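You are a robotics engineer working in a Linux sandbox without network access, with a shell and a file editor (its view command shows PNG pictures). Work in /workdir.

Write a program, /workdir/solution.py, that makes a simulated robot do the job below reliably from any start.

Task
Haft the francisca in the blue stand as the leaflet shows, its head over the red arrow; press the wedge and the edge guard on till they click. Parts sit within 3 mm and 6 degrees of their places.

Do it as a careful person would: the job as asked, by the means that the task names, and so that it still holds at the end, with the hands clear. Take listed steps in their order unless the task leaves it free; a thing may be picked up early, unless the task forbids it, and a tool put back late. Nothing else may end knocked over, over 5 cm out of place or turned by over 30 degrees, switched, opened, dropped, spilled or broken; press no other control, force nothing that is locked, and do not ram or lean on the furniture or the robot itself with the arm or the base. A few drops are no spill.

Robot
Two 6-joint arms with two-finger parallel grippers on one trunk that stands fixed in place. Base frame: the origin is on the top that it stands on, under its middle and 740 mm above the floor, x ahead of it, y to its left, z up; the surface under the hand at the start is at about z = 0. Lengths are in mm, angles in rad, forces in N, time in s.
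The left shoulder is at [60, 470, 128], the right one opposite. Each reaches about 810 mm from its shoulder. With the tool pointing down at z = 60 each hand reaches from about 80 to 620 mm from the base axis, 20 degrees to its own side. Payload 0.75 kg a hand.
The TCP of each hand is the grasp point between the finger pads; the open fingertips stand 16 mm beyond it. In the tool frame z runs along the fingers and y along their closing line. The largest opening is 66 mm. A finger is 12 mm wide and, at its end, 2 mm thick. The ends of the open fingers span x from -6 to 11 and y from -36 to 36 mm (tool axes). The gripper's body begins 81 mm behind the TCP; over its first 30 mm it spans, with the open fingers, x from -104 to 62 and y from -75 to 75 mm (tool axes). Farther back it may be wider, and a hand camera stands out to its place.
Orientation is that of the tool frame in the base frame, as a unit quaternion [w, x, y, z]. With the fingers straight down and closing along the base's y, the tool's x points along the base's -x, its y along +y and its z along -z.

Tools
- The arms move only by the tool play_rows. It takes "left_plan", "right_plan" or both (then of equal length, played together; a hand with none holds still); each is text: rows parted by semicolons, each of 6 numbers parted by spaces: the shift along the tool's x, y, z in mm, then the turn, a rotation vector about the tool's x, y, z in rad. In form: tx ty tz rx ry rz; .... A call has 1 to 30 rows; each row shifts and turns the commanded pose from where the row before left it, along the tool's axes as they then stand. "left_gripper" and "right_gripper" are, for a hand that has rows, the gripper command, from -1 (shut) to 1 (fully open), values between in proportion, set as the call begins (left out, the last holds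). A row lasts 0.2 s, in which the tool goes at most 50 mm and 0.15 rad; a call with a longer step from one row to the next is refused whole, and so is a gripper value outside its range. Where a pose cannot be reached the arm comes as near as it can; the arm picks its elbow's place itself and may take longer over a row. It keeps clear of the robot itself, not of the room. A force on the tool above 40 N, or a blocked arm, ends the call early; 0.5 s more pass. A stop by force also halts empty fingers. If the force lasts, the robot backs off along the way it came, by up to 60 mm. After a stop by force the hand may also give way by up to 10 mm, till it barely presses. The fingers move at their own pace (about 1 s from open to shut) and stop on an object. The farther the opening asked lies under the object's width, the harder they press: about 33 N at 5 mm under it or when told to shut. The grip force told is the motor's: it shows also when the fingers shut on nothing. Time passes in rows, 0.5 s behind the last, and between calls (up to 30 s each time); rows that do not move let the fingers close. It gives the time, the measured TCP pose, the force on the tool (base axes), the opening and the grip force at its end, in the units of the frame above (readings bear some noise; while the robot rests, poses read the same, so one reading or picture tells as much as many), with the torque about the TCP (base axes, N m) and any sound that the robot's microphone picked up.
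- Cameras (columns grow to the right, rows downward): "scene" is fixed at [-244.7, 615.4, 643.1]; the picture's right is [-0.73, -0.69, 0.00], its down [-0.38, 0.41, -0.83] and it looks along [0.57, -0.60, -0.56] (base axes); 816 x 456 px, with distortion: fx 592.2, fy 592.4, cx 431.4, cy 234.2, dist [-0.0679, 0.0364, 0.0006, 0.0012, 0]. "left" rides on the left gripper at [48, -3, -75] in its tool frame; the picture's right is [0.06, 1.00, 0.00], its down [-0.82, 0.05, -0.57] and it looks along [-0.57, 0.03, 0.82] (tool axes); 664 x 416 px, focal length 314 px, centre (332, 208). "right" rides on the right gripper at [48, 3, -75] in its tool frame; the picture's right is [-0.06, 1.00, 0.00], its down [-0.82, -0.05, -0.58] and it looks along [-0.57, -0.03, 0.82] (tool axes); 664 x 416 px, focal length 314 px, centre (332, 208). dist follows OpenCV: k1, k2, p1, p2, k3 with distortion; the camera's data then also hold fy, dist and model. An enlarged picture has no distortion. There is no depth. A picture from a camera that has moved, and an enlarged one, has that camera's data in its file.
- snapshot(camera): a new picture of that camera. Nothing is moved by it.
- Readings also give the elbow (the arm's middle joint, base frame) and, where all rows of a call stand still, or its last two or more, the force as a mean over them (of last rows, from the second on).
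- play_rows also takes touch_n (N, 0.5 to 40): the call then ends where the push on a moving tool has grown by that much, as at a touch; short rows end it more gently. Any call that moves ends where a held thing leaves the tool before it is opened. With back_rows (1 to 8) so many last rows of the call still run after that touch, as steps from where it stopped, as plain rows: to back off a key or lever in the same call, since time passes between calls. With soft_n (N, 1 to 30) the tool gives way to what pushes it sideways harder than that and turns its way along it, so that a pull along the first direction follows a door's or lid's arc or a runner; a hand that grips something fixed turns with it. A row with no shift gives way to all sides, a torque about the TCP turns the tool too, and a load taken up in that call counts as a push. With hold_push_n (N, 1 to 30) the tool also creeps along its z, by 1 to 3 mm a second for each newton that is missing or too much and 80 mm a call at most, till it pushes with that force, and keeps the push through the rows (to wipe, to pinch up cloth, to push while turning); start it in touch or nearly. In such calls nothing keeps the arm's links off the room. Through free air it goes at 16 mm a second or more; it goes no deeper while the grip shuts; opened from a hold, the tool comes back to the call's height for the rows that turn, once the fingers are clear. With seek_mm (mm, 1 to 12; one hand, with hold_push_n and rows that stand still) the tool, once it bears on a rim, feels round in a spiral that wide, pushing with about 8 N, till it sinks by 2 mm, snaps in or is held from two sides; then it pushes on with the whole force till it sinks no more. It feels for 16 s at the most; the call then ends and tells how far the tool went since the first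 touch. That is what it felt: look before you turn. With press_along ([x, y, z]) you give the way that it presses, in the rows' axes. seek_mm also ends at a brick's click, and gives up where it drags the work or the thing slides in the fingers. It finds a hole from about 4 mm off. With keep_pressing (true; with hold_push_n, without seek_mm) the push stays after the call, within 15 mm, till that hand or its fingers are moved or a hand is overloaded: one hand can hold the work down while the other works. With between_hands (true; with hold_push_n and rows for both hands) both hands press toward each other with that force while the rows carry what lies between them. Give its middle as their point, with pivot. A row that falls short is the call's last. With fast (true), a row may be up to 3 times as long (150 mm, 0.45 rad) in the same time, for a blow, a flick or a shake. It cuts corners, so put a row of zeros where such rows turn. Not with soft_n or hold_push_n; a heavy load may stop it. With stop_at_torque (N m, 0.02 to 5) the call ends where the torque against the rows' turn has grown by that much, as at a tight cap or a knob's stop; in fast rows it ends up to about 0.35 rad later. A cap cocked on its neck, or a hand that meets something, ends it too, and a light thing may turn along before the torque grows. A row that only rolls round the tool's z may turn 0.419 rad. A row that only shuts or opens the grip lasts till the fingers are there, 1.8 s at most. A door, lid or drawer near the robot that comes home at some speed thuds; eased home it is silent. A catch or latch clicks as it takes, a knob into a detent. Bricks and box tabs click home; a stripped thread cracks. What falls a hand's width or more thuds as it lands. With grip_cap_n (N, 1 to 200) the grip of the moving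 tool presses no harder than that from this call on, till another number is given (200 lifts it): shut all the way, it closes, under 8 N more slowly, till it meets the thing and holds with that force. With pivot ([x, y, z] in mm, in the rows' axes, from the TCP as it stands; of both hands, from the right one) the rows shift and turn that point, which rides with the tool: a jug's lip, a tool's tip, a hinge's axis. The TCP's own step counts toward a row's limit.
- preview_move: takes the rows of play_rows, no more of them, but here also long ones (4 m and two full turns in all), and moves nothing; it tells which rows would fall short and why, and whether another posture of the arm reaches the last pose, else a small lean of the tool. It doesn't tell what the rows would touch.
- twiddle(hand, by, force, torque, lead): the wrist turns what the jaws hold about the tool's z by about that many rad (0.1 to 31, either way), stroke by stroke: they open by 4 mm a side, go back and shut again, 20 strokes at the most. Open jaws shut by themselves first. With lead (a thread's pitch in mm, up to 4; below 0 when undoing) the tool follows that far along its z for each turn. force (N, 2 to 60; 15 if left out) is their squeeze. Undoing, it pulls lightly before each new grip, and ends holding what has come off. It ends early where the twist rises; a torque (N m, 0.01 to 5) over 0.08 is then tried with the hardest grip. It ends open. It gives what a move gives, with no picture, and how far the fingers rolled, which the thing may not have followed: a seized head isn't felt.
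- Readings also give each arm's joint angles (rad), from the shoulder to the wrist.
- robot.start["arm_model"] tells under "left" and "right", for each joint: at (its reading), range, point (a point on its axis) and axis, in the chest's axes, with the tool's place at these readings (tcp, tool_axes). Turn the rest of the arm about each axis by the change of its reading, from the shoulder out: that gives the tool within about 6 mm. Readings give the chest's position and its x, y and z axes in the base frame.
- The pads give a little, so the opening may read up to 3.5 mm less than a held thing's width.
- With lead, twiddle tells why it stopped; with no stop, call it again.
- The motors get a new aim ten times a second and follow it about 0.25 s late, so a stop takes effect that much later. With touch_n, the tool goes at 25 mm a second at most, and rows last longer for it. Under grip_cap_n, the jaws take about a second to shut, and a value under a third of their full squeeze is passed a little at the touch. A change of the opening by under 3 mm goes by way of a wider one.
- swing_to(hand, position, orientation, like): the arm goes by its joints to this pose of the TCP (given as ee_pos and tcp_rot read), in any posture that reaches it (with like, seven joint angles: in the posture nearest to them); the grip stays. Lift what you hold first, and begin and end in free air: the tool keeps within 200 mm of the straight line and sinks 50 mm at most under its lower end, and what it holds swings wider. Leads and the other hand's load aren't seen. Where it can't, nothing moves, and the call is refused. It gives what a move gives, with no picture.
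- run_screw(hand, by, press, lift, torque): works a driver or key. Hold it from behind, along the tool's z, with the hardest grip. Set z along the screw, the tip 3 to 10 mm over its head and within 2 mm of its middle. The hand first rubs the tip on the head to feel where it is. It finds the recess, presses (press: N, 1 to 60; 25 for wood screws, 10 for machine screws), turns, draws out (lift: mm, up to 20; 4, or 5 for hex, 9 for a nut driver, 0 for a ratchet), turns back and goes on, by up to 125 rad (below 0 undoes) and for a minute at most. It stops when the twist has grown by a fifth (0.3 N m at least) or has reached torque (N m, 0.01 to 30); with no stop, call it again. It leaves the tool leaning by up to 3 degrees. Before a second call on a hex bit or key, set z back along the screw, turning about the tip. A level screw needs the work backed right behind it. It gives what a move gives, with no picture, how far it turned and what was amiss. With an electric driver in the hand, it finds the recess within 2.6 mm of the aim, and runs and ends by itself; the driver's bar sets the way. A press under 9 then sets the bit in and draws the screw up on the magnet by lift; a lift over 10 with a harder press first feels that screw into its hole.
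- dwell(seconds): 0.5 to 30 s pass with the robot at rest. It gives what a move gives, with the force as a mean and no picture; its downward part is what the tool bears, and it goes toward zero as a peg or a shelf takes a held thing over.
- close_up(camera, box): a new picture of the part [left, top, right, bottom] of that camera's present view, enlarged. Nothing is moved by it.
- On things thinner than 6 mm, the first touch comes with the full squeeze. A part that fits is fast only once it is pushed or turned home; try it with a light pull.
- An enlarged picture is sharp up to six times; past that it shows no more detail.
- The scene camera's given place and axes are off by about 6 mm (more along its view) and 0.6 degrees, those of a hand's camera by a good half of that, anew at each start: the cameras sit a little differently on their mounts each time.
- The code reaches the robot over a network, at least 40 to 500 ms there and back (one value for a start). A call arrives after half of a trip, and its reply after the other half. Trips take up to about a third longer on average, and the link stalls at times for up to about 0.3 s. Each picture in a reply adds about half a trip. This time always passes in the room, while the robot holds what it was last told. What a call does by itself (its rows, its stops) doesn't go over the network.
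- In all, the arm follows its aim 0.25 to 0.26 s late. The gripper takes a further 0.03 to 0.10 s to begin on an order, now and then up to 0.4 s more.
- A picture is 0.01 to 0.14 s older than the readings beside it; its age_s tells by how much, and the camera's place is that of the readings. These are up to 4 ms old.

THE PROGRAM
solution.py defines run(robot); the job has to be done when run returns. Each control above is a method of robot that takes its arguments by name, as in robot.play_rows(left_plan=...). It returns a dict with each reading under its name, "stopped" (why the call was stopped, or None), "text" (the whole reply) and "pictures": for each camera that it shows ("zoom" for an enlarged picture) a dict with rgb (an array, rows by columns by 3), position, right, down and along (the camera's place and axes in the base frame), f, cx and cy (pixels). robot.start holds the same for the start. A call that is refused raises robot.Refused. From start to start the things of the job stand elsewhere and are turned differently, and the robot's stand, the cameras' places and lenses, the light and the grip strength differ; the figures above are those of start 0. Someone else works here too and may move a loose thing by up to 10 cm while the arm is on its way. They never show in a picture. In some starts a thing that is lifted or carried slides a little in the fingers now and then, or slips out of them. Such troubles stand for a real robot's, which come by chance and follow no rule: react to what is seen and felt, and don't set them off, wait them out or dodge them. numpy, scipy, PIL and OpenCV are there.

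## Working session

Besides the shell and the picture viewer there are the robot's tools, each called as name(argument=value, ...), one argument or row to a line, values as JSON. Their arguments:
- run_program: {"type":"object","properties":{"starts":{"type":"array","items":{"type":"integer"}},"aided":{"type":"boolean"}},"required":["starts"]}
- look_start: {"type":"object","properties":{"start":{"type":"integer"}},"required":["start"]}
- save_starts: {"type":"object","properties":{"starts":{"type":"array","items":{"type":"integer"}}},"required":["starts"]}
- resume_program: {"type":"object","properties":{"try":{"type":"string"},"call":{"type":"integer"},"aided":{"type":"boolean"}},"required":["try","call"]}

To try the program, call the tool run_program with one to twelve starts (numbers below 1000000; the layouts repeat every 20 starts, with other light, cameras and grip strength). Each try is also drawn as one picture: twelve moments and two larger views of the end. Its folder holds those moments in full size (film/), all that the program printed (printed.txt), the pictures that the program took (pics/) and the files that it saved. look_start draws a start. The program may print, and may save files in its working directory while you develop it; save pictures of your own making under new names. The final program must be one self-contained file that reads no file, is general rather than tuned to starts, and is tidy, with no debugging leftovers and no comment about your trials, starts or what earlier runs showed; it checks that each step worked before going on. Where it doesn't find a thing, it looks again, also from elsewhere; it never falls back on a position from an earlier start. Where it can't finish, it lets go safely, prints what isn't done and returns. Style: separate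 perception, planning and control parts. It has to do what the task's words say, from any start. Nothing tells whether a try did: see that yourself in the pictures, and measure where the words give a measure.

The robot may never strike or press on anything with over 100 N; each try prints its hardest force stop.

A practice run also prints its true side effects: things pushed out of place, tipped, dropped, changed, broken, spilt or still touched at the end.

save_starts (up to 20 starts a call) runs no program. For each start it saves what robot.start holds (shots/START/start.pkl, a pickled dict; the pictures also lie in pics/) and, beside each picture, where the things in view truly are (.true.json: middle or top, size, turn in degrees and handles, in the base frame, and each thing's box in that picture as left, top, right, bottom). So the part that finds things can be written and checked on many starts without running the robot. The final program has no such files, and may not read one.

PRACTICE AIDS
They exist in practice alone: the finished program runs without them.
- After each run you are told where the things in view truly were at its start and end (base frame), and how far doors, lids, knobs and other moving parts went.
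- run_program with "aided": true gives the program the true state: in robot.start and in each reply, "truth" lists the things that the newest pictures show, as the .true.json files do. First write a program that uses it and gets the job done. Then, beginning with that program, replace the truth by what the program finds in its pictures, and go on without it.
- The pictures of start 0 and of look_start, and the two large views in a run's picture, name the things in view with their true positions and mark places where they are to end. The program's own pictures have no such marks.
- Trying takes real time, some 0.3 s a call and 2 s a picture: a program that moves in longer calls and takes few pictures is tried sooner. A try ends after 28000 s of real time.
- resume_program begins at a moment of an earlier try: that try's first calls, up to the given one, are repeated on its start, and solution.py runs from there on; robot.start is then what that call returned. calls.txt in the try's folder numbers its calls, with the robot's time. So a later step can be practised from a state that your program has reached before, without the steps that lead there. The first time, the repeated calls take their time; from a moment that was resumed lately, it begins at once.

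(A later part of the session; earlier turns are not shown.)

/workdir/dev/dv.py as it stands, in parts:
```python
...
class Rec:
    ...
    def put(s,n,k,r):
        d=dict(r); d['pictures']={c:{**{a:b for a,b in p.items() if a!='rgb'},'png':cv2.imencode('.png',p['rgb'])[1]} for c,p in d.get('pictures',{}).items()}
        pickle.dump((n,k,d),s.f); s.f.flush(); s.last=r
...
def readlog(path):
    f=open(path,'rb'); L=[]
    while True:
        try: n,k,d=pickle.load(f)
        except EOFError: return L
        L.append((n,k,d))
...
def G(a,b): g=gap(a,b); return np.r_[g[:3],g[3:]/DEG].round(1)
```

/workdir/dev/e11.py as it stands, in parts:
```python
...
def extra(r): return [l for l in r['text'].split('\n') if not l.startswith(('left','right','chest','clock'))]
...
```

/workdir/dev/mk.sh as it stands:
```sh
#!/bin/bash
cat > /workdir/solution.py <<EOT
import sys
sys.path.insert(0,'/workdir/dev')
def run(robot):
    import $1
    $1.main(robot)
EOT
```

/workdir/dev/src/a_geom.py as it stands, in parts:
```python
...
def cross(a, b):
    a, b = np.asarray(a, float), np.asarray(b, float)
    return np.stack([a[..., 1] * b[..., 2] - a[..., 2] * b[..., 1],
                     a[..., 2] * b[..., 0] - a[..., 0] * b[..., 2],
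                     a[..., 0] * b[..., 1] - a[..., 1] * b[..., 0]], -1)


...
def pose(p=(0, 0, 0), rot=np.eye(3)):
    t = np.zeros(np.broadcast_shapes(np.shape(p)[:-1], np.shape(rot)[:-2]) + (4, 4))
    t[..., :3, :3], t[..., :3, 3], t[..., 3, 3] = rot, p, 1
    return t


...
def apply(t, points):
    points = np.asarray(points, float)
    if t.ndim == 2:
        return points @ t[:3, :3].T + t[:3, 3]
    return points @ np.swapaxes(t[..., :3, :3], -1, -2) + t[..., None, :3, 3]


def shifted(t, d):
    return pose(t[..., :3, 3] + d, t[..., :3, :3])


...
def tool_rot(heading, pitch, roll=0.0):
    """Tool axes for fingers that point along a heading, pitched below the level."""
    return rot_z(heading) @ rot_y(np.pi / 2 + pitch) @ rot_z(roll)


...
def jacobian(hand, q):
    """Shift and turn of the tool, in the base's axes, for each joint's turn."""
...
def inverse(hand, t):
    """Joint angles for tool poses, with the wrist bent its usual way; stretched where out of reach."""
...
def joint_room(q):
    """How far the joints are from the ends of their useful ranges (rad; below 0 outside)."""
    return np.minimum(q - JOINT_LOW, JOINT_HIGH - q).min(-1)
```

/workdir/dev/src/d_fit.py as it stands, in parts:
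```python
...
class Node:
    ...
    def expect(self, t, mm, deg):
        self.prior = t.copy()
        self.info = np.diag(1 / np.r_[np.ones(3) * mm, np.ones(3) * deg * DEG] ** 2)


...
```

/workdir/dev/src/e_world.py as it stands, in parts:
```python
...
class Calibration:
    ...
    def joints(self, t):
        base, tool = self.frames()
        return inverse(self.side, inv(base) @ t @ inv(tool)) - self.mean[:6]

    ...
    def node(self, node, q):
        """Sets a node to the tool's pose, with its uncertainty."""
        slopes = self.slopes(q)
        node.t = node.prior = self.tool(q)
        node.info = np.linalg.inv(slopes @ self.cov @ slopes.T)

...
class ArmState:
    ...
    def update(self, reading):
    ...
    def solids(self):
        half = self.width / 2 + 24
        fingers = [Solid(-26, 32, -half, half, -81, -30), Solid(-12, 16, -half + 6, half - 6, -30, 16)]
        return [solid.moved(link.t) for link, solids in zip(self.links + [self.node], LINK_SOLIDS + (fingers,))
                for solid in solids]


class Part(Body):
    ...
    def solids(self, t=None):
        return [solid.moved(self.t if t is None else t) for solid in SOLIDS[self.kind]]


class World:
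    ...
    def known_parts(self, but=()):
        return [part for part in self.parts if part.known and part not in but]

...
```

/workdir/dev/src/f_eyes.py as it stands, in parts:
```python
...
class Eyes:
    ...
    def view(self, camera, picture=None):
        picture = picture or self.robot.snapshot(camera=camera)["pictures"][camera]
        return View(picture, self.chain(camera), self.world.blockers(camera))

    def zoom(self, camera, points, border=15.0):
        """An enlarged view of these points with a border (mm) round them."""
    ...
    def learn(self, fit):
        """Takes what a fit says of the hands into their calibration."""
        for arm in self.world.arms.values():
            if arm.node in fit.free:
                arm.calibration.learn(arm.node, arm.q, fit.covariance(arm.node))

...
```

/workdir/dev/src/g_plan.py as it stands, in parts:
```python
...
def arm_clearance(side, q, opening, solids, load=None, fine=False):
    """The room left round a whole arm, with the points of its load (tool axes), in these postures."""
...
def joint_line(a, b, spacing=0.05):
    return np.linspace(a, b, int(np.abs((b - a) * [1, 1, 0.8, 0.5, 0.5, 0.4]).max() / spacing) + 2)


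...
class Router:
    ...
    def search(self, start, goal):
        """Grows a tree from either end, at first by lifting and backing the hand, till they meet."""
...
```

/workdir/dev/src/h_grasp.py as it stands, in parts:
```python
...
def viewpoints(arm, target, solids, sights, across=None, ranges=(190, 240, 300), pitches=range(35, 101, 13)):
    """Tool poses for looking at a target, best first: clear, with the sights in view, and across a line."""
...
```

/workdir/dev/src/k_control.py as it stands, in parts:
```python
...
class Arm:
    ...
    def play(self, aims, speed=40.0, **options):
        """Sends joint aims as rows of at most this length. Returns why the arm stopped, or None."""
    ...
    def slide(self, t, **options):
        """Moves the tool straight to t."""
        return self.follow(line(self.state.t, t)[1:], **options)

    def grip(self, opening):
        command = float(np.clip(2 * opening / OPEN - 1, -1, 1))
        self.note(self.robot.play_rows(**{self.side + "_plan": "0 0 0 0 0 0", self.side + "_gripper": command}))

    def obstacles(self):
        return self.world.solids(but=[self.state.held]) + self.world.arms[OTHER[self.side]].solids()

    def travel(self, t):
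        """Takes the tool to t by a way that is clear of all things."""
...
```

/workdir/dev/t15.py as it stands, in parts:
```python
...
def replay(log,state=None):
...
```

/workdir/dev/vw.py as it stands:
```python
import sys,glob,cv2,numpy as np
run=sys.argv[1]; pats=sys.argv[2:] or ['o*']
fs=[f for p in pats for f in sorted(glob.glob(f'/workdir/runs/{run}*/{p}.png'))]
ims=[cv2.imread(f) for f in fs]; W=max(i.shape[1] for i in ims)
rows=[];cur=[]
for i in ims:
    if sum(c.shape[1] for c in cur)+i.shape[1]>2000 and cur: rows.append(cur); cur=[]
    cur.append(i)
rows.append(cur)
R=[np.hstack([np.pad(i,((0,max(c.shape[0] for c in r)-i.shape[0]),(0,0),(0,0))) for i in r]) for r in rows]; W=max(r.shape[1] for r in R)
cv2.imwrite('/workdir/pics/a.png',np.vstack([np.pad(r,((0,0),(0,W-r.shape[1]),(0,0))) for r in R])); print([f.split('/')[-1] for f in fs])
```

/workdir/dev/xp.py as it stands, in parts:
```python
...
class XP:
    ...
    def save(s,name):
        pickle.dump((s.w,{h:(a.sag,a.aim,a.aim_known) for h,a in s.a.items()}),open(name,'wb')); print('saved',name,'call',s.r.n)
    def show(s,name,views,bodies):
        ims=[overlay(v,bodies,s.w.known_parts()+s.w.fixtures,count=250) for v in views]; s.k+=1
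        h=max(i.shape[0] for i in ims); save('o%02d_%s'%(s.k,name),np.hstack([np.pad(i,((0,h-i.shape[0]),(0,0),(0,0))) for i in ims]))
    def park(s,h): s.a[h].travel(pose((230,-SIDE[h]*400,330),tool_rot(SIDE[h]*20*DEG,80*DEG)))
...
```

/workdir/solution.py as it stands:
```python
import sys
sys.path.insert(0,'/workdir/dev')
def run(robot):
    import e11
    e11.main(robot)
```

View /workdir/pics/a.png

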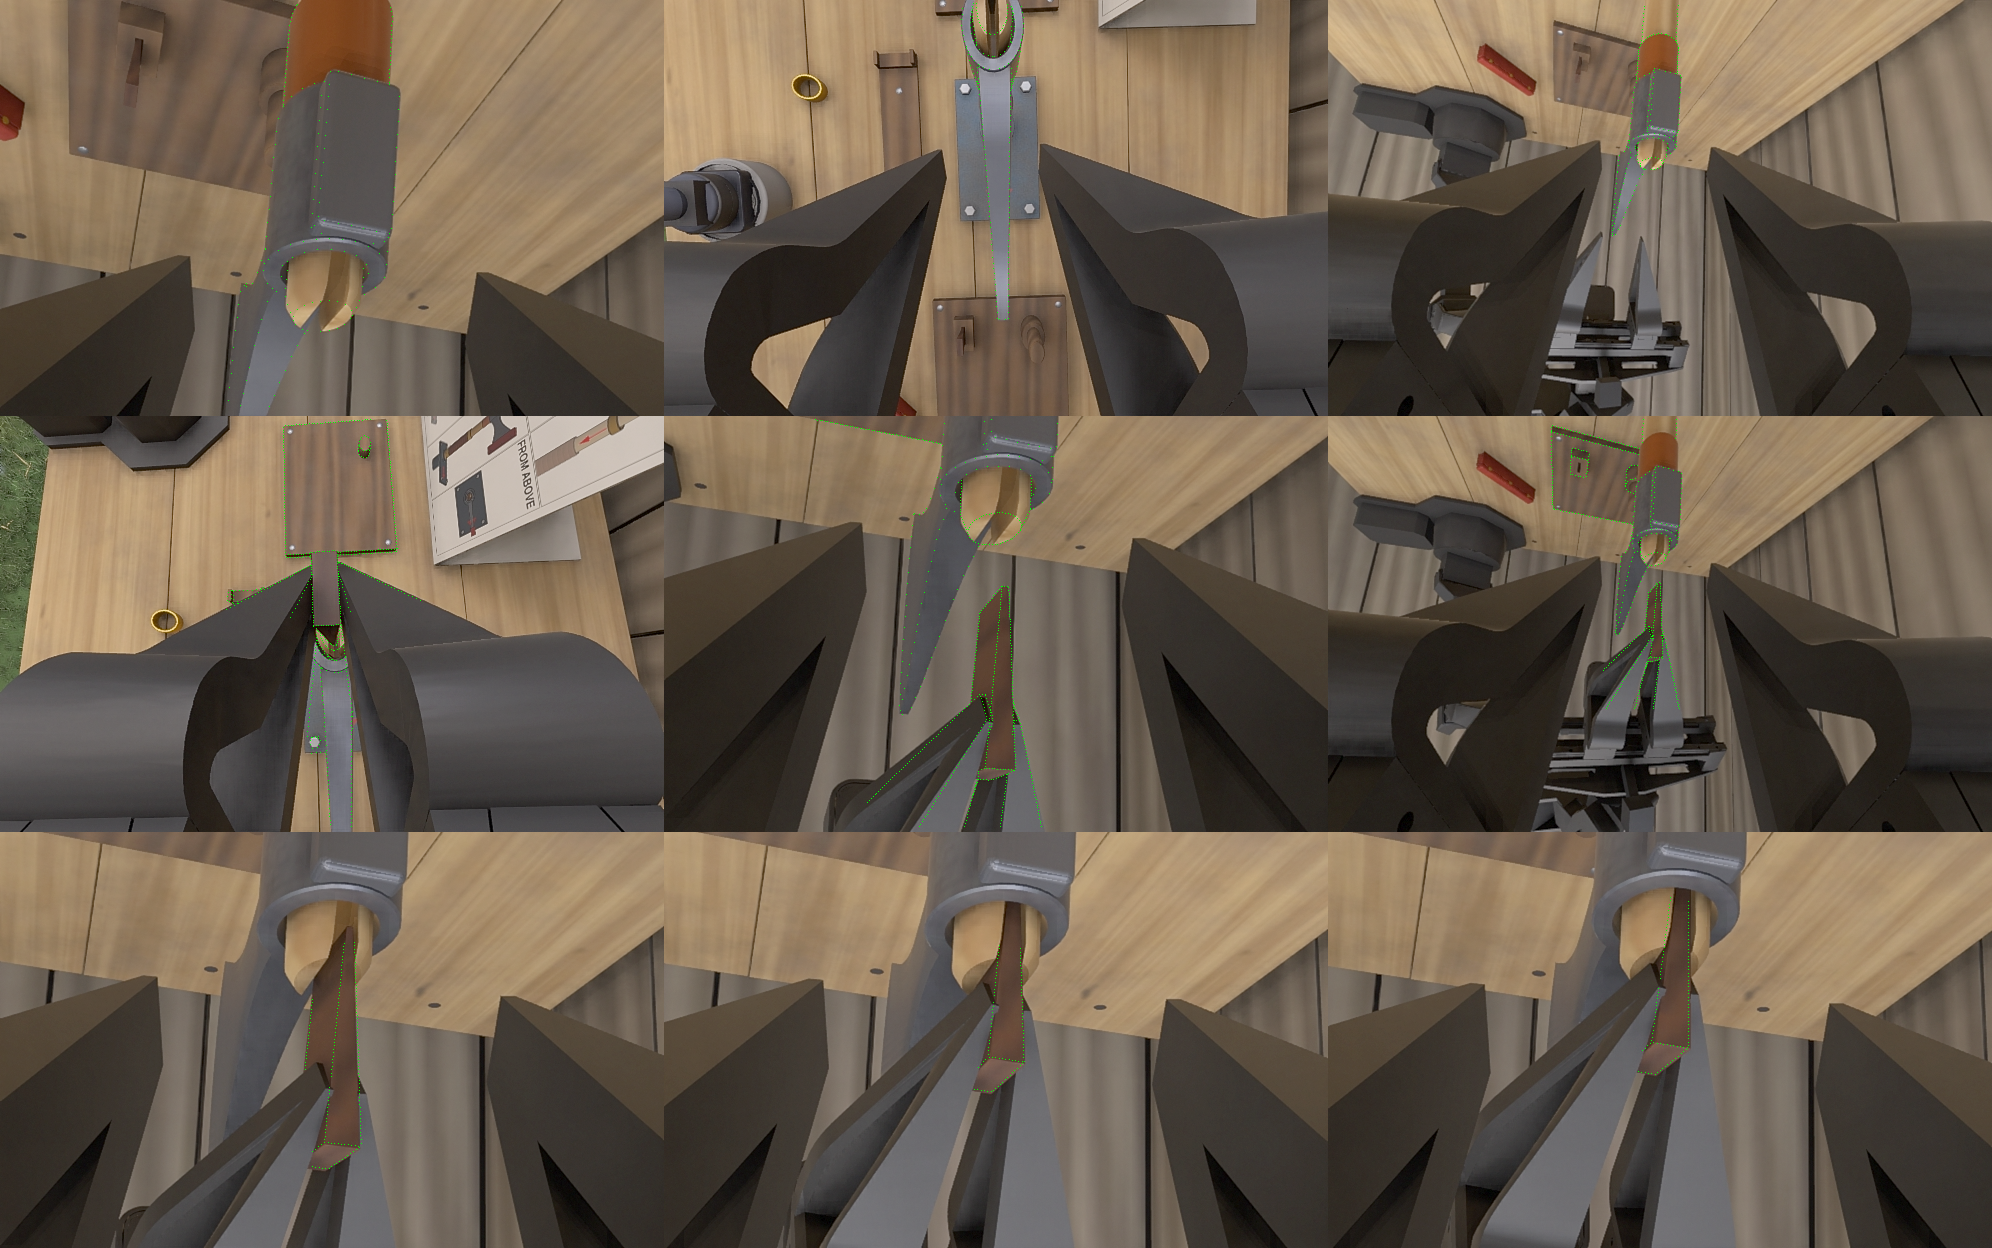

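```bash
cd /workdir/dev; python3 - <<'EOF'
from t15 import *
for o in replay('../runs/015_start17/log.pkl','../runs/014_start17/s_head_b.pkl')[-9:]:
    J=jacobian('right',o['q']); tau=J[:3].T@o['F']/1000+J[3:].T@o['M']
    print('%2d'%o['i'],'err',(o['A'][-1]-o['q'])/DEG,'tau',tau,o['F'],o['M'])
EOF
cat > e12.py <<'EOF'
from xp import *
from e11 import extra
K=np.array([60,250,220,25,25,15.])
def wt(r): return [(t['centre'],t['yaw'],t['tilt']) for t in r['truth'] if 'wedge' in t['name']]
def main(robot):
    x=XP(robot,'/workdir/runs/015_start17/s_wedge_b.pkl'); w=x.w; p=w.wedge
    a=x.a['right']; st=a.state; a.slide(st.t,free=False); a.grip(20); st.held=None; p.put(p.t,w.haft.chain,2,4); a.slide(shifted(st.t@pose(-30*Z),50*Z))
    tip=apply(w.haft.t,(0,0,312)); V=[x.e.zoom('left',[tip,tip+30*Z],25),x.e.view('right')]; print(wt(x.r.last))
    w.haft.node.expect(w.haft.node.t,.5,1); f=Fit(V,[w.haft,w.head,p]+w.fixtures,[w.haft.node,p.node,w.arms['left'].node,w.arms['right'].node],(5,3,1.5,1),w.known_parts()); x.e.learn(f)
    print('wedge',G(w.haft.t,p.t)); x.show('free',V,[p,w.haft])
    x.park('right'); a=x.a['left']; st=a.state; a.grip(0)
    top=apply(p.t,(0,0,43)); R=tool_rot(-90*DEG,75*DEG); T=pose(top,R)@pose((-0.5,0,-16))
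    a.travel(shifted(T,60*Z))
    o=viewpoints(w.arms['right'],top,w.solids()+st.solids(),[top],Y,ranges=(190,240,300,360),pitches=range(15,60,10))[0]; x.a['right'].travel(o)
    a.slide(shifted(T,25*Z),speed=15); a.slide(shifted(T,12*Z),speed=15)
    V=[x.e.zoom('right',[top,top+30*Z],25),x.e.view('left')]; t0=st.t.copy(); w.haft.node.expect(w.haft.node.t,.5,.3)
    f=Fit(V,[w.haft,w.head,p]+w.fixtures+st.tips,[w.haft.node,w.arms['left'].node,w.arms['right'].node],(5,3,1.5,1),w.known_parts()); x.e.learn(f); x.show('hov',V,[p,w.haft]+st.tips); print(G(t0,st.t))
    top=apply(p.t,(0,0,43)); T=pose(top,R)@pose((-0.5,0,-16)); x.save('s_press_a.pkl')
    a.slide(shifted(T,4*Z),speed=8); print(st.force,(st.t[:3,3]-T[:3,3]).round(1))
    for F in (0,3,6,9,12,15,18,22,26,30):
        goal=shifted(T,Z*(min(st.t[2,3]-T[2,3],0)-1.5)); q=st.calibration.joints(goal); J=jacobian('left',q); tau=(J[:3].T@(-F*Z)+J[3:].T@cross(top-T[:3,3],-F*Z))/1000
        down=np.sign(np.linalg.solve(J,np.r_[-Z,0,0,0]))
        stop=a.play([q+a.sag+down*a.friction*[0,1,1,0,1,0]+tau/K],speed=5); ex=extra(x.r.last)
        v=x.e.zoom('right',[top,top-30*Z],25); x.show('press',[v],[p]); print(F,st.force,(st.t[:3,3]-T[:3,3]).round(1),G(T,st.t)[3:],wt(x.r.last),stop,ex)
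        if stop: break
    a.slide(shifted(T,40*Z)); v=x.e.zoom('right',[top,top-30*Z],25); x.show('end',[v],[p]); print(wt(x.r.last)); x.save('s_press_b.pkl')
EOF
./mk.sh e12
```

```text
26 err [ 0.43 -1.91 -0.33 -0.02 -0.19  0.08] tau [-1.83 -0.48 -3.42  0.09 -3.03  0.11] [ 9.2 12.4  6. ] [-0.08  0.1  -0.05]
27 err [ 0.26 -1.88 -0.12  0.51 -0.15 -0.36] tau [-0.99  0.25 -2.26  0.07 -2.21  0.06] [ 6.4 10.   3.2] [-0.02  0.   -0.09]
29 err [ 0.09 -2.15  0.29  0.53 -0.64 -0.33] tau [-1.44 -0.43 -3.58  0.2  -2.97  0.06] [ 8.8 13.1  5.5] [-0.12  0.06 -0.03]
31 err [ 0.1  -1.97 -0.1   0.39 -0.33 -0.1 ] tau [-1.13  0.61 -2.88  0.15 -2.69  0.06] [ 8.4 13.4  3.6] [-0.15  0.07 -0.02]
33 err [ 0.11 -1.51  0.2   0.41 -0.05 -0.44] tau [-0.91 -1.61 -3.89  0.42 -2.57  0.06] [ 6.8 10.9  6.5] [-0.14  0.07 -0.02]
35 err [ 0.04 -0.84  0.69  0.07 -0.02 -0.49] tau [-0.69 -2.82 -3.36  0.48 -1.69  0.03] [3.6 4.9 6.4] [0.04 0.05 0.01]
37 err [ 0.12 -0.3   0.86 -0.4   0.09 -0.24] tau [-0.29 -5.53 -5.73  0.97 -2.47  0.05] [ 3.7  6.9 11.5] [-0.02  0.02 -0.05]
39 err [ 0.13  0.04  1.02 -0.7   0.55 -0.26] tau [-0.71 -6.69 -6.49  1.05 -2.64  0.06] [ 4.1  6.  13.3] [ 0.    0.06 -0.02]
41 err [ 0.11  0.4   1.37 -0.85  0.42 -0.27] tau [-0.87 -8.17 -7.37  1.23 -2.71  0.04] [ 4.   4.8 15.6] [-0.01  0.11  0.07]
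```

resume_program(
  try="015_start17",
  call=258,
  aided=true,
)

```text
start 17: the program crashed; ended at 354 s after 7 calls; force stops 0; side effects: none; picture: runs/016_start17/film.png
truly, at the start (base frame, mm): short hickory haft middle [195.0, 54.0, 25.0], turned 0.0 degrees; brass grip ring middle [85.0, 136.0, 7.0], turned 163.0 degrees; leather grip middle [471.0, 25.0, 45.0], turned -91.0 degrees; brass grip ring middle [310.0, 297.0, 17.0], turned -62.0 degrees; copper collar middle [83.0, 245.0, 14.0], turned -19.0 degrees; blunt francisca head middle [350.0, -224.0, 73.0], turned 91.0 degrees; walnut wedge middle [265.0, -175.0, 32.0], turned -90.0 degrees; red leather edge guard middle [157.0, -257.0, 14.0], turned 134.0 degrees; leaflet middle [542.0, 405.0, 133.0], turned -91.0 degrees
truly, at the end (base frame, mm): short hickory haft middle [315.0, 78.0, 112.0], turned 90.0 degrees; brass grip ring middle [85.0, 136.0, 7.0], turned 163.0 degrees; leather grip middle [315.0, 79.0, 83.0], turned -90.0 degrees; brass grip ring middle [315.0, 79.0, 31.0], turned -91.0 degrees; copper collar middle [315.0, 76.0, 205.0], turned 88.0 degrees; blunt francisca head middle [315.0, 26.0, 257.0], turned 91.0 degrees; walnut wedge middle [315.0, 75.0, 265.0], turned -92.0 degrees; red leather edge guard middle [157.0, -257.0, 14.0], turned 134.0 degrees; leaflet middle [542.0, 405.0, 133.0], turned -91.0 degrees
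[([315.0, 75.0, 265.0], -92.0, 1)]
wedge [  0.    0.1 286.6   0.6  -0.1  -0.9]
Traceback (most recent call last):
  File "solution.py", line 5, in run
    e12.main(robot)
    ~~~~~~~~^^^^^^^
  File "/workdir/dev/e12.py", line 13, in main
    a.travel(shifted(T,60*Z))
    ~~~~~~~~^^^^^^^^^^^^^^^^^
  File "/workdir/dev/src/k_control.py", line 91, in travel
    raise Trouble("the %s arm finds no clear way" % self.side)
lib.Trouble: the left arm finds no clear way
```

```bash
cd /workdir/dev; sed -i 's/tool_rot(-90\*DEG,75\*DEG)/tool_rot(-90*DEG,66*DEG)/; s/a.travel(shifted(T,60\*Z))/print(inverse("left",shifted(T,40*Z))); a.travel(shifted(T,40*Z))/' e12.py; python3 - <<'EOF'
from dv import *
for hd in (-90,-70,-57):
  for pt in (50,58,66,75):
    print(hd,pt,inverse('left',pose((315,76,286+40+14),tool_rot(hd*DEG,pt*DEG))))
EOF
```

```text
-90 50 [ 0.81  0.05  1.29  0.48  1.29 -0.78]
-90 58 [ 0.85  0.13  1.13  0.36  1.45 -0.69]
-90 66 [ 0.89  0.23  0.94  0.26  1.63 -0.62]
-90 75 [ 0.93  0.38  0.68  0.16  1.87 -0.58]
-70 50 [ 0.91 -0.03  1.38  0.22  1.12 -0.34]
-70 58 [ 0.93  0.07  1.21  0.16  1.32 -0.29]
-70 66 [ 0.95  0.17  1.02  0.11  1.54 -0.25]
-70 75 [ 0.97  0.33  0.75  0.07  1.8  -0.23]
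-57 50 [ 1.   -0.04  1.4  -0.    1.08  0.  ]
-57 58 [ 1.    0.05  1.23 -0.    1.3   0.  ]
-57 66 [ 1.    0.16  1.04 -0.    1.52  0.  ]
-57 75 [ 1.    0.32  0.77 -0.    1.79  0.  ]
```

```bash
cd /workdir/dev; python3 - <<'EOF'
from dv import *
w,aims=pickle.load(open('../runs/015_start17/s_wedge_b.pkl','rb'))
L=readlog('../runs/016_start17/log.pkl')
for h in HANDS: w.arms[h].update(L[-1][2])
w.arms['right'].held=None
w.wedge.put(w.haft.t@pose((0,0,286.6)))
st=w.arms['left']; print(st.posture, st.width, w.arms['right'].t[:3,3])
top=apply(w.wedge.t,(0,0,43)); T=pose(top,tool_rot(-90*DEG,75*DEG))@pose((-0.5,0,-16))
q=inverse('left',shifted(T,60*Z)); print(q,joint_room(q))
S=w.solids()+w.arms['right'].solids()
print(arm_clearance('left',joint_line(st.posture,q),st.width,S))
EOF
```

```text
[ 0.74 -0.31  1.73  0.41  1.1  -0.64] 0.0 [ 222.93 -400.28  335.46]
[ 0.93  0.49  0.4   0.18  2.04 -0.55] -0.15380548219889834
[ 30.  30.  30.  30.  30.  30.  30.  30.  30.  30.  30.  30.  30.  30.  30.  30.  30.  30.  30.  30. -30. -30. -30.]
```

resume_program(
  try="015_start17",
  call=258,
  aided=true,
)

```text
start 17: the program ran to its end; ended at 377 s after 36 calls; force stops 0; side effects: none; picture: runs/017_start17/film.png
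truly, at the start (base frame, mm): short hickory haft middle [195.0, 54.0, 25.0], turned 0.0 degrees; brass grip ring middle [85.0, 136.0, 7.0], turned 163.0 degrees; leather grip middle [471.0, 25.0, 45.0], turned -91.0 degrees; brass grip ring middle [310.0, 297.0, 17.0], turned -62.0 degrees; copper collar middle [83.0, 245.0, 14.0], turned -19.0 degrees; blunt francisca head middle [350.0, -224.0, 73.0], turned 91.0 degrees; walnut wedge middle [265.0, -175.0, 32.0], turned -90.0 degrees; red leather edge guard middle [157.0, -257.0, 14.0], turned 134.0 degrees; leaflet middle [542.0, 405.0, 133.0], turned -91.0 degrees
truly, at the end (base frame, mm): short hickory haft middle [315.0, 78.0, 112.0], turned 90.0 degrees; brass grip ring middle [85.0, 136.0, 7.0], turned 163.0 degrees; leather grip middle [315.0, 79.0, 83.0], turned -90.0 degrees; brass grip ring middle [315.0, 79.0, 31.0], turned -91.0 degrees; copper collar middle [315.0, 76.0, 205.0], turned 88.0 degrees; blunt francisca head middle [316.0, 26.0, 257.0], turned 92.0 degrees; walnut wedge middle [316.0, 75.0, 265.0], turned -91.0 degrees; red leather edge guard middle [157.0, -257.0, 14.0], turned 134.0 degrees
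[([315.0, 75.0, 265.0], -92.0, 1)]
wedge [ -0.1   0.1 286.7   0.6  -0.1  -0.9]
[ 0.88  0.22  0.95  0.26  1.64 -0.63]
[-1.5 -0.  -0.1  0.1  0.1 -0.2]
saved s_press_a.pkl call 13
[  8.3 -10.5   6.9] [ 0.8 -0.2  4.3]
0 [ 7.  -8.2  8.4] [-0.4  1.   3.8] [-0.5 -0.9 -0.1] [([314.0, 76.0, 265.0], -92.0, 1)] None []
3 [ 1.6 -2.6  6. ] [-1.   3.   3.7] [-0.6 -0.5 -0. ] [([314.0, 78.0, 265.0], -92.0, 0)] None []
6 [ 1.3 -1.5  8.4] [-1.1  4.6  3.4] [-0.6 -0.1 -0.1] [([314.0, 79.0, 265.0], -92.0, 0)] None []
9 [0.3 0.  8.1] [-1.9  5.7  3. ] [-0.4  0.1  0.1] [([313.0, 80.0, 265.0], -92.0, 1)] None []
12 [-0.6 -1.2 11.7] [-2.7  6.4  2.9] [-0.2  0.4  0.1] [([312.0, 81.0, 265.0], -92.0, 1)] None []
15 [-2.4  3.5 11.5] [-2.9  8.2  3.1] [-0.2  0.9  0. ] [([312.0, 83.0, 265.0], -92.0, 1)] None []
18 [ 0.1  0.1 17.5] [-3.1  8.7  2.8] [-0.3  1.1  0.1] [([312.0, 83.0, 265.0], -92.0, 2)] None []
22 [ 1.9 -2.6 24.5] [-3.5  9.3  2.7] [-0.1  1.3  0.1] [([311.0, 84.0, 265.0], -92.0, 2)] None []
26 [-2.3 -1.1 24.8] [-3.8 10.4  2.7] [-0.1  1.6  0.2] [([311.0, 85.0, 265.0], -92.0, 3)] None []
30 [ 3.  -3.7 32.3] [-3.5 11.1  2.5] [-0.1  1.8  0.2] [([311.0, 85.0, 264.0], -92.0, 3)] None []
[([316.0, 75.0, 265.0], -91.0, 1)]
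saved s_press_b.pkl call 36
```

```bash
cd /workdir/dev; python3 vw.py 017 'o01*' 'o02*' 'o03*' 'o12*' 'o13*'; python3 - <<'EOF'
from dv import *
import glob
for f in sorted(glob.glob('../runs/01[3457]*/log.pkl')):
    for i,(n,k,d) in enumerate(readlog(f)):
        ex=[l for l in d.get('text','').split('\n') if not l.startswith(('left','right','chest','clock'))]
        if ex and n=='play_rows': print(f,i,ex)
print(d.keys())
EOF
```

```text
['o01_free.png', 'o02_hov.png', 'o03_press.png', 'o12_press.png', 'o13_end.png']
dict_keys(['stopped', 'text', '3.06 times; it has an f, cx and cy of its own', 'truth', 'pictures'])
```

View /workdir/pics/a.png

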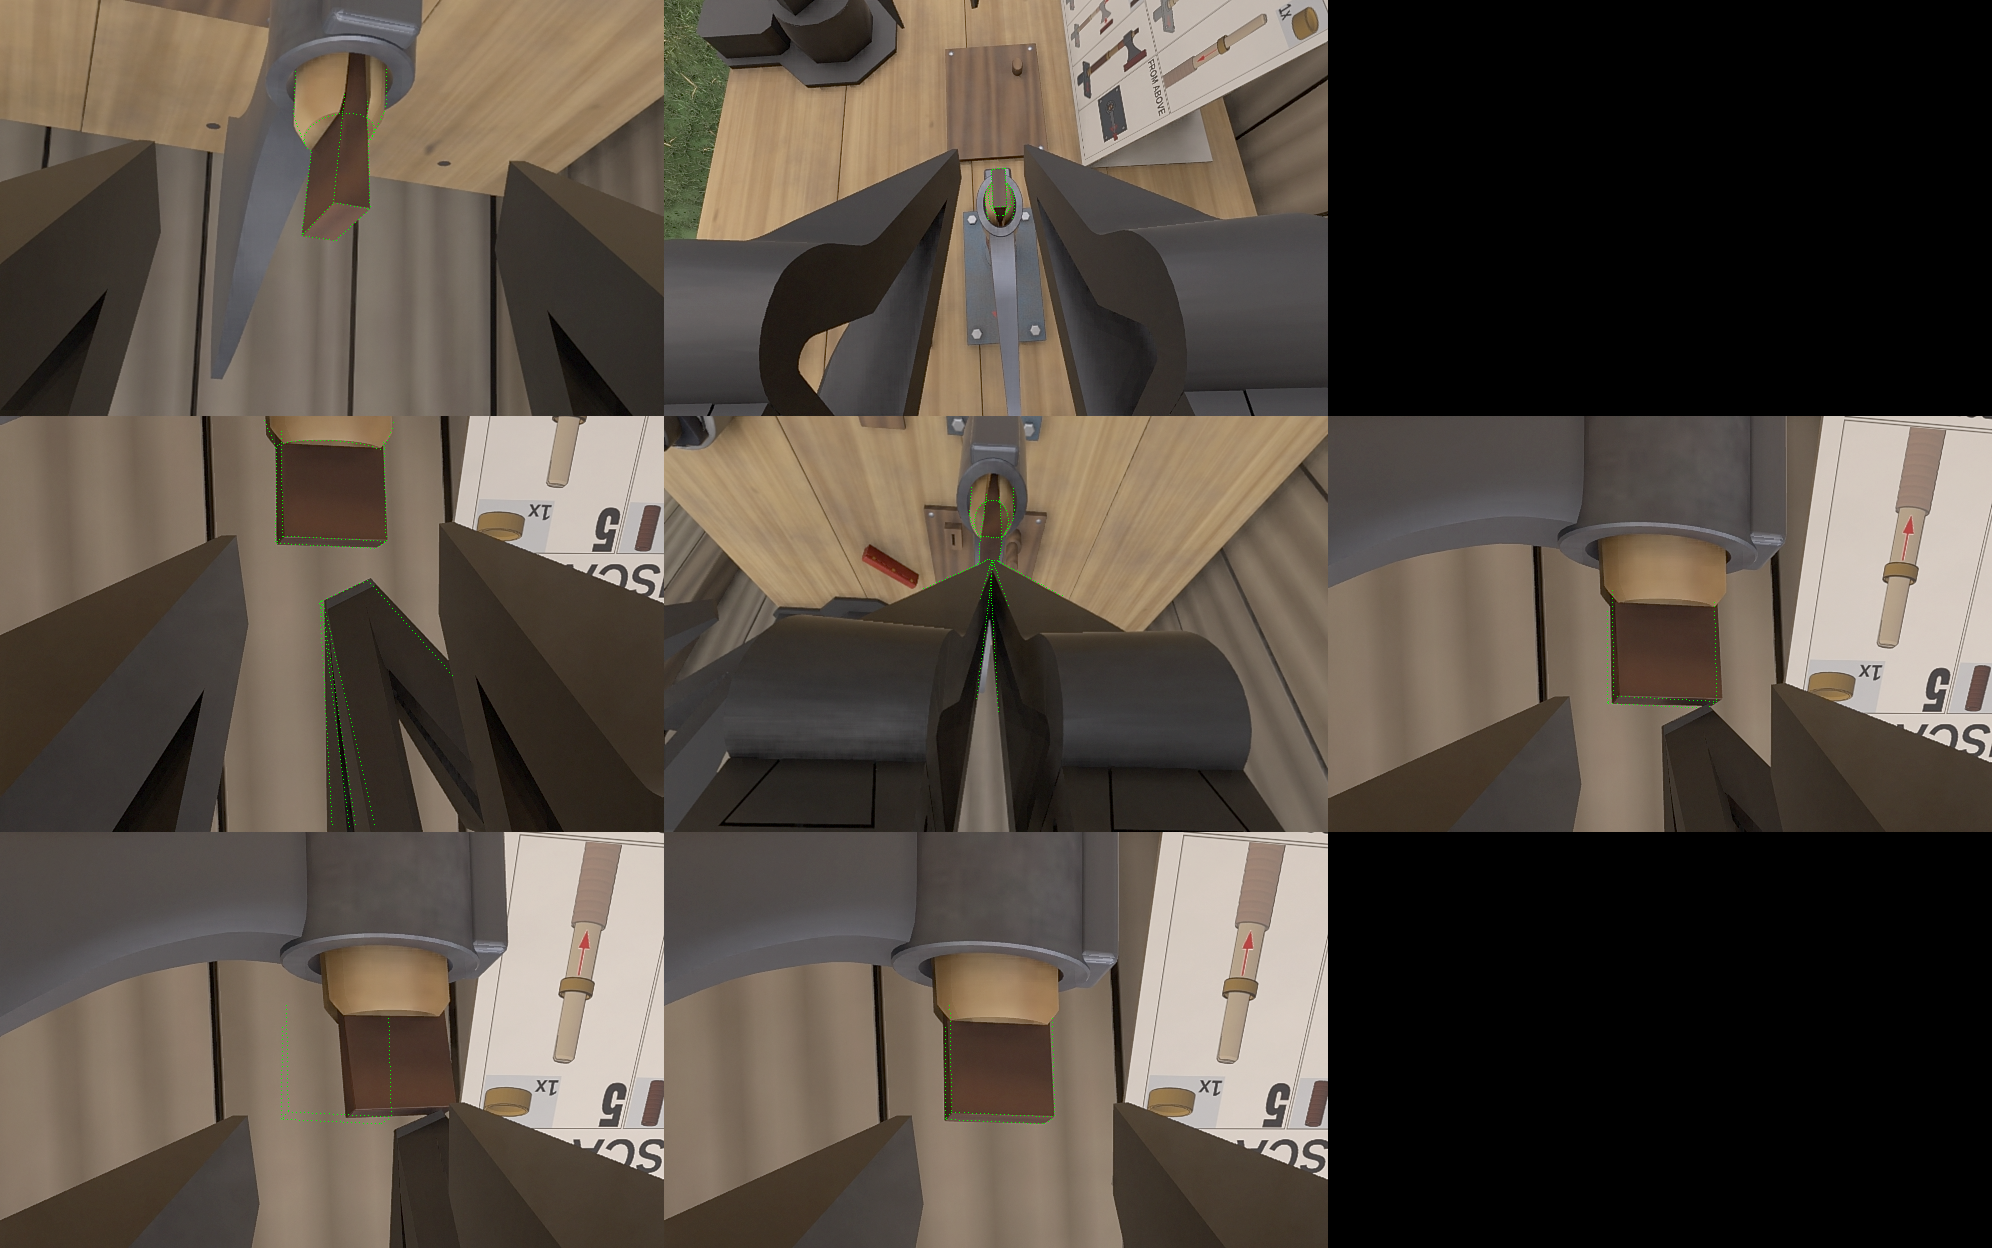

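```bash
cd /workdir/dev; python3 - <<'EOF'
from dv import *
import glob,re,collections
keys=collections.Counter()
for f in sorted(glob.glob('../runs/*/log.pkl')):
    try: L=readlog(f)
    except Exception as e: print(f,e); continue
    for i,r in enumerate(L):
        if len(r)!=3: continue
        n,k,d=r
        for l in d.get('text','').split('\n'):
            keys[re.sub(r'[-\d.]+','#',l.split(':')[0])[:60]]+=1
            if re.search('click|sound|heard|thud',l): print(f,i,l)
for k,v in keys.items(): print(v,k)
EOF
ls ../runs/017_start17 ../runs/015_start17; cat ../runs/017_start17/printed.txt | tail -5
```

```text
../runs/003_start19/log.pkl too many values to unpack (expected 3)
../runs/003_start2/log.pkl too many values to unpack (expected 3)
../runs/004_start17/log.pkl too many values to unpack (expected 3)
../runs/005_start19/log.pkl too many values to unpack (expected 3)
../runs/006_start17/log.pkl too many values to unpack (expected 3)
238 clock
238 left_ee_pos
238 left_tcp_rot
238 left_force
238 left_moment
238 left_gripper_width
238 left_grasp_force
238 left_joint angles
238 left_elbow
238 right_ee_pos
238 right_tcp_rot
238 right_force
238 right_moment
238 right_gripper_width
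238 right_grasp_force
238 right_joint angles
238 right_elbow
238 chest position
238 chest axes
110 left joints allow a turn about the tool's z of
125 right joints allow a turn about the tool's z of
56 taken
25 left_mean force
25 right_mean force
45 # times; it has an f, cx and cy of its own
2 stops so far
1 stopped in row # (right hand)
../runs/015_start17:
calls.txt
film
film.png
log.pkl
o01_st.png
o02_pre_wedge.png
o03_held_wedge.png
o04_wedge.png
o05_wedge.png
o06_in.png
o07_in.png
o08_in.png
o09_in.png
o10_in.png
o11_in.png
o12_in.png
o13_in.png
pics
printed.txt
s_wedge_a.pkl
s_wedge_b.pkl
solution.py

../runs/017_start17:
calls.txt
film
film.png
log.pkl
o01_free.png
o02_hov.png
o03_press.png
o04_press.png
o05_press.png
o06_press.png
o07_press.png
o08_press.png
o09_press.png
o10_press.png
o11_press.png
o12_press.png
o13_end.png
pics
printed.txt
s_press_a.pkl
s_press_b.pkl
solution.py
22 [ 1.9 -2.6 24.5] [-3.5  9.3  2.7] [-0.1  1.3  0.1] [([311.0, 84.0, 265.0], -92.0, 2)] None []
26 [-2.3 -1.1 24.8] [-3.8 10.4  2.7] [-0.1  1.6  0.2] [([311.0, 85.0, 265.0], -92.0, 3)] None []
30 [ 3.  -3.7 32.3] [-3.5 11.1  2.5] [-0.1  1.8  0.2] [([311.0, 85.0, 264.0], -92.0, 3)] None []
[([316.0, 75.0, 265.0], -91.0, 1)]
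saved s_press_b.pkl call 36
```

```bash
cd /workdir; ls -la pics | head -60; ls runs/002_start17/pics runs/003_start19/pics | head -80
```

```text
total 14968
drwxr-xr-x 2 agent agent    4096 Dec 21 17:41 .
drwxr-xr-x 7 agent agent    4096 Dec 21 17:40 ..
-rw-r--r-- 1 agent agent 2446824 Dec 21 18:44 a.png
-rw-r--r-- 1 agent agent 2614281 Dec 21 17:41 b.png
-rw-r--r-- 1 agent agent 2128167 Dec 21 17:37 sc0.png
-rw-r--r-- 1 agent agent 2037019 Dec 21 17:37 sc12.png
-rw-r--r-- 1 agent agent 2062719 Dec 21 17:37 sc16.png
-rw-r--r-- 1 agent agent 2033616 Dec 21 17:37 sc4.png
-rw-r--r-- 1 agent agent 1981860 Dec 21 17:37 sc8.png
runs/002_start17/pics:
000_left.json
000_left.png
000_right.json
000_right.png
000_scene.json
000_scene.png
002_scene.json
002_scene.png
003_zoom.json
003_zoom.png
004_zoom.json
004_zoom.png
005_zoom.json
005_zoom.png
006_zoom.json
006_zoom.png
007_zoom.json
007_zoom.png
008_zoom.json
008_zoom.png

runs/003_start19/pics:
000_left.json
000_left.png
000_right.json
000_right.png
000_scene.json
000_scene.png
003_scene.json
003_scene.png
004_zoom.json
004_zoom.png
005_zoom.json
005_zoom.png
006_zoom.json
006_zoom.png
007_zoom.json
007_zoom.png
008_zoom.json
008_zoom.png
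009_zoom.json
009_zoom.png
010_zoom.json
010_zoom.png
011_zoom.json
011_zoom.png
012_zoom.json
012_zoom.png
013_zoom.json
013_zoom.png
014_zoom.json
014_zoom.png
```

```bash
cd /workdir/dev; cat > e13.py <<'EOF'
from xp import *
def main(robot):
    x=XP(robot,'/workdir/runs/017_start17/s_press_b.pkl'); w=x.w
    x.park('right'); x.park('left')
    Lf=w.leaflet.t@PANEL
    for i,(u,v) in enumerate(((42,70),(130,70),(168,70))):
        c=apply(Lf,(u,0,v)); d=20 if i<2 else 45
        pts=apply(Lf,np.array([(u-40,0,v-60),(u+40,0,v+60)]))
        vw=x.e.zoom('scene',pts,5); save('o%d_leaf'%i,vw.rgb)
    c=apply(Lf,(120,0,80)); n=-Lf[:3,1]
    T=viewpoints(w.arms['left'],c,x.a['left'].obstacles(),[c],Lf[:3,0],ranges=(190,220),pitches=range(15,60,10))[0]; x.a['left'].travel(T)
    save('o5_leaf',x.e.view('left').rgb)
    for i,u in enumerate((42,150)): save('o%d_leaf'%(6+i),x.e.zoom('left',apply(Lf,np.array([(u-40,0,20),(u+40,0,130)])),5).rgb)
EOF
./mk.sh e13
```

```text
(no output)
```

resume_program(
  try="017_start17",
  call=294,
  aided=true,
)

```text
start 17: the program ran to its end; ended at 389 s after 9 calls; force stops 0; side effects: none; picture: runs/018_start17/film.png
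truly, at the start (base frame, mm): short hickory haft middle [195.0, 54.0, 25.0], turned 0.0 degrees; brass grip ring middle [85.0, 136.0, 7.0], turned 163.0 degrees; leather grip middle [471.0, 25.0, 45.0], turned -91.0 degrees; brass grip ring middle [310.0, 297.0, 17.0], turned -62.0 degrees; copper collar middle [83.0, 245.0, 14.0], turned -19.0 degrees; blunt francisca head middle [350.0, -224.0, 73.0], turned 91.0 degrees; walnut wedge middle [265.0, -175.0, 32.0], turned -90.0 degrees; red leather edge guard middle [157.0, -257.0, 14.0], turned 134.0 degrees; leaflet middle [542.0, 405.0, 133.0], turned -91.0 degrees
truly, at the end (base frame, mm): short hickory haft middle [315.0, 78.0, 112.0], turned 90.0 degrees; brass grip ring middle [85.0, 136.0, 7.0], turned 163.0 degrees; leather grip middle [315.0, 79.0, 83.0], turned -90.0 degrees; brass grip ring middle [315.0, 79.0, 31.0], turned -91.0 degrees; blunt francisca head middle [316.0, 26.0, 257.0], turned 92.0 degrees; walnut wedge middle [316.0, 75.0, 265.0], turned -92.0 degrees; red leather edge guard middle [157.0, -257.0, 14.0], turned 134.0 degrees; leaflet middle [542.0, 405.0, 133.0], turned -91.0 degrees
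```

```bash
cd /workdir/dev; python3 vw.py 018
```

```text
['o0_leaf.png', 'o1_leaf.png', 'o2_leaf.png', 'o5_leaf.png', 'o6_leaf.png', 'o7_leaf.png']
```

View /workdir/pics/a.png

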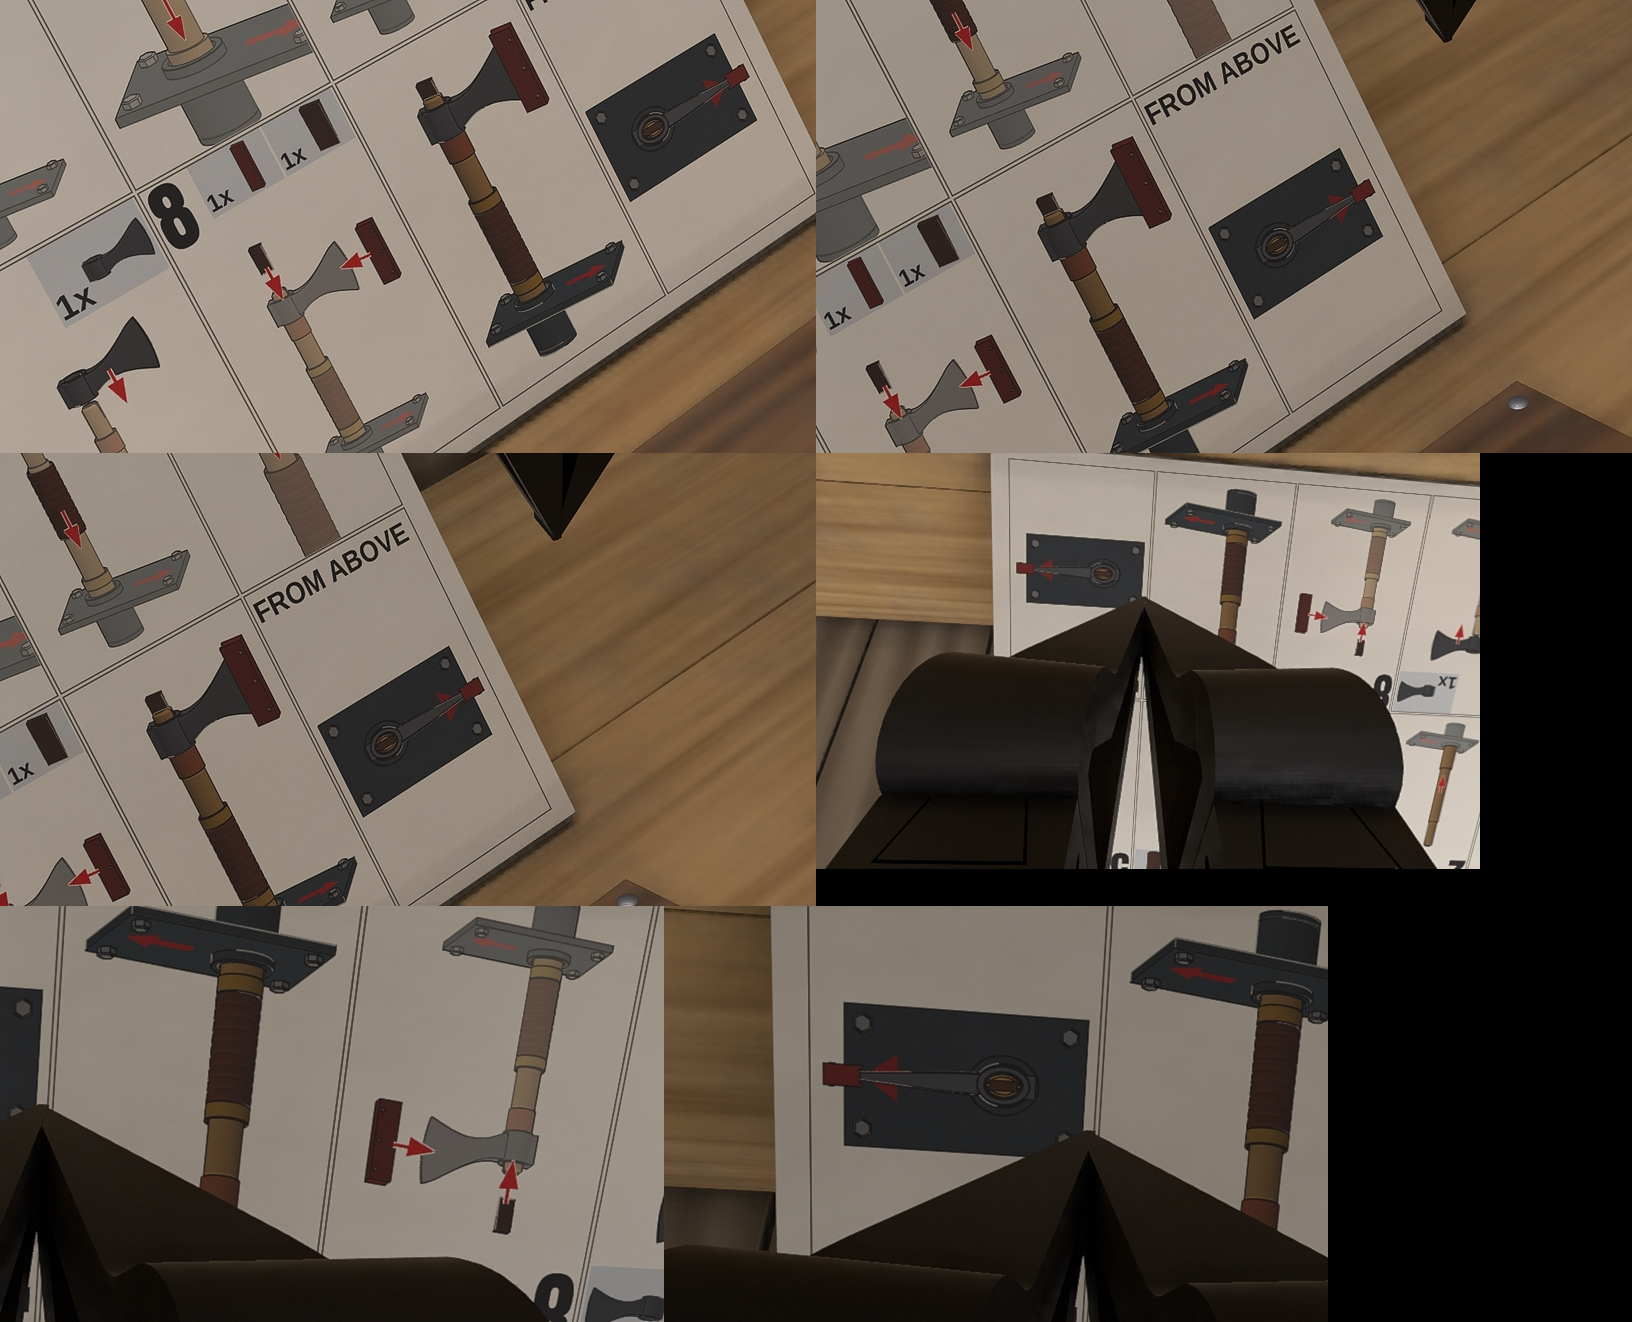

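```bash
cd /workdir/dev; cat > e14.py <<'EOF'
from xp import *
from e11 import extra
def tt(x):
    r=x.r.snapshot(camera='right'); return [(t['name'].split()[-1],t['centre']) for t in r['truth'] if t['centre'][2]>100 and t['name']!='leaflet']
def main(robot):
    x=XP(robot,'/workdir/runs/017_start17/s_press_b.pkl'); w=x.w; p=w.wedge
    a=x.a['left']; st=a.state; a.grip(24)
    T=pose(apply(p.t,(0,0,37)),tool_rot(-90*DEG,66*DEG))@pose(-PAD)
    a.slide(shifted(T,20*Z),speed=10); a.slide(T,speed=8); a.grip(0); print(st.width,G(T,st.t),tt(x))
    for dz in (4,8,12,16):
        stop=a.slide(shifted(T,dz*Z),speed=5,free=False); print(dz,st.force,st.t[2,3]-T[2,3],stop,extra(x.r.last),tt(x))
    for dz in (0,-5,-10,-20,-30):
        stop=a.slide(shifted(T,dz*Z),speed=5,free=False); print(dz,st.force,st.t[2,3]-T[2,3],stop,extra(x.r.last),tt(x))
EOF
./mk.sh e14
```

```text
(no output)
```

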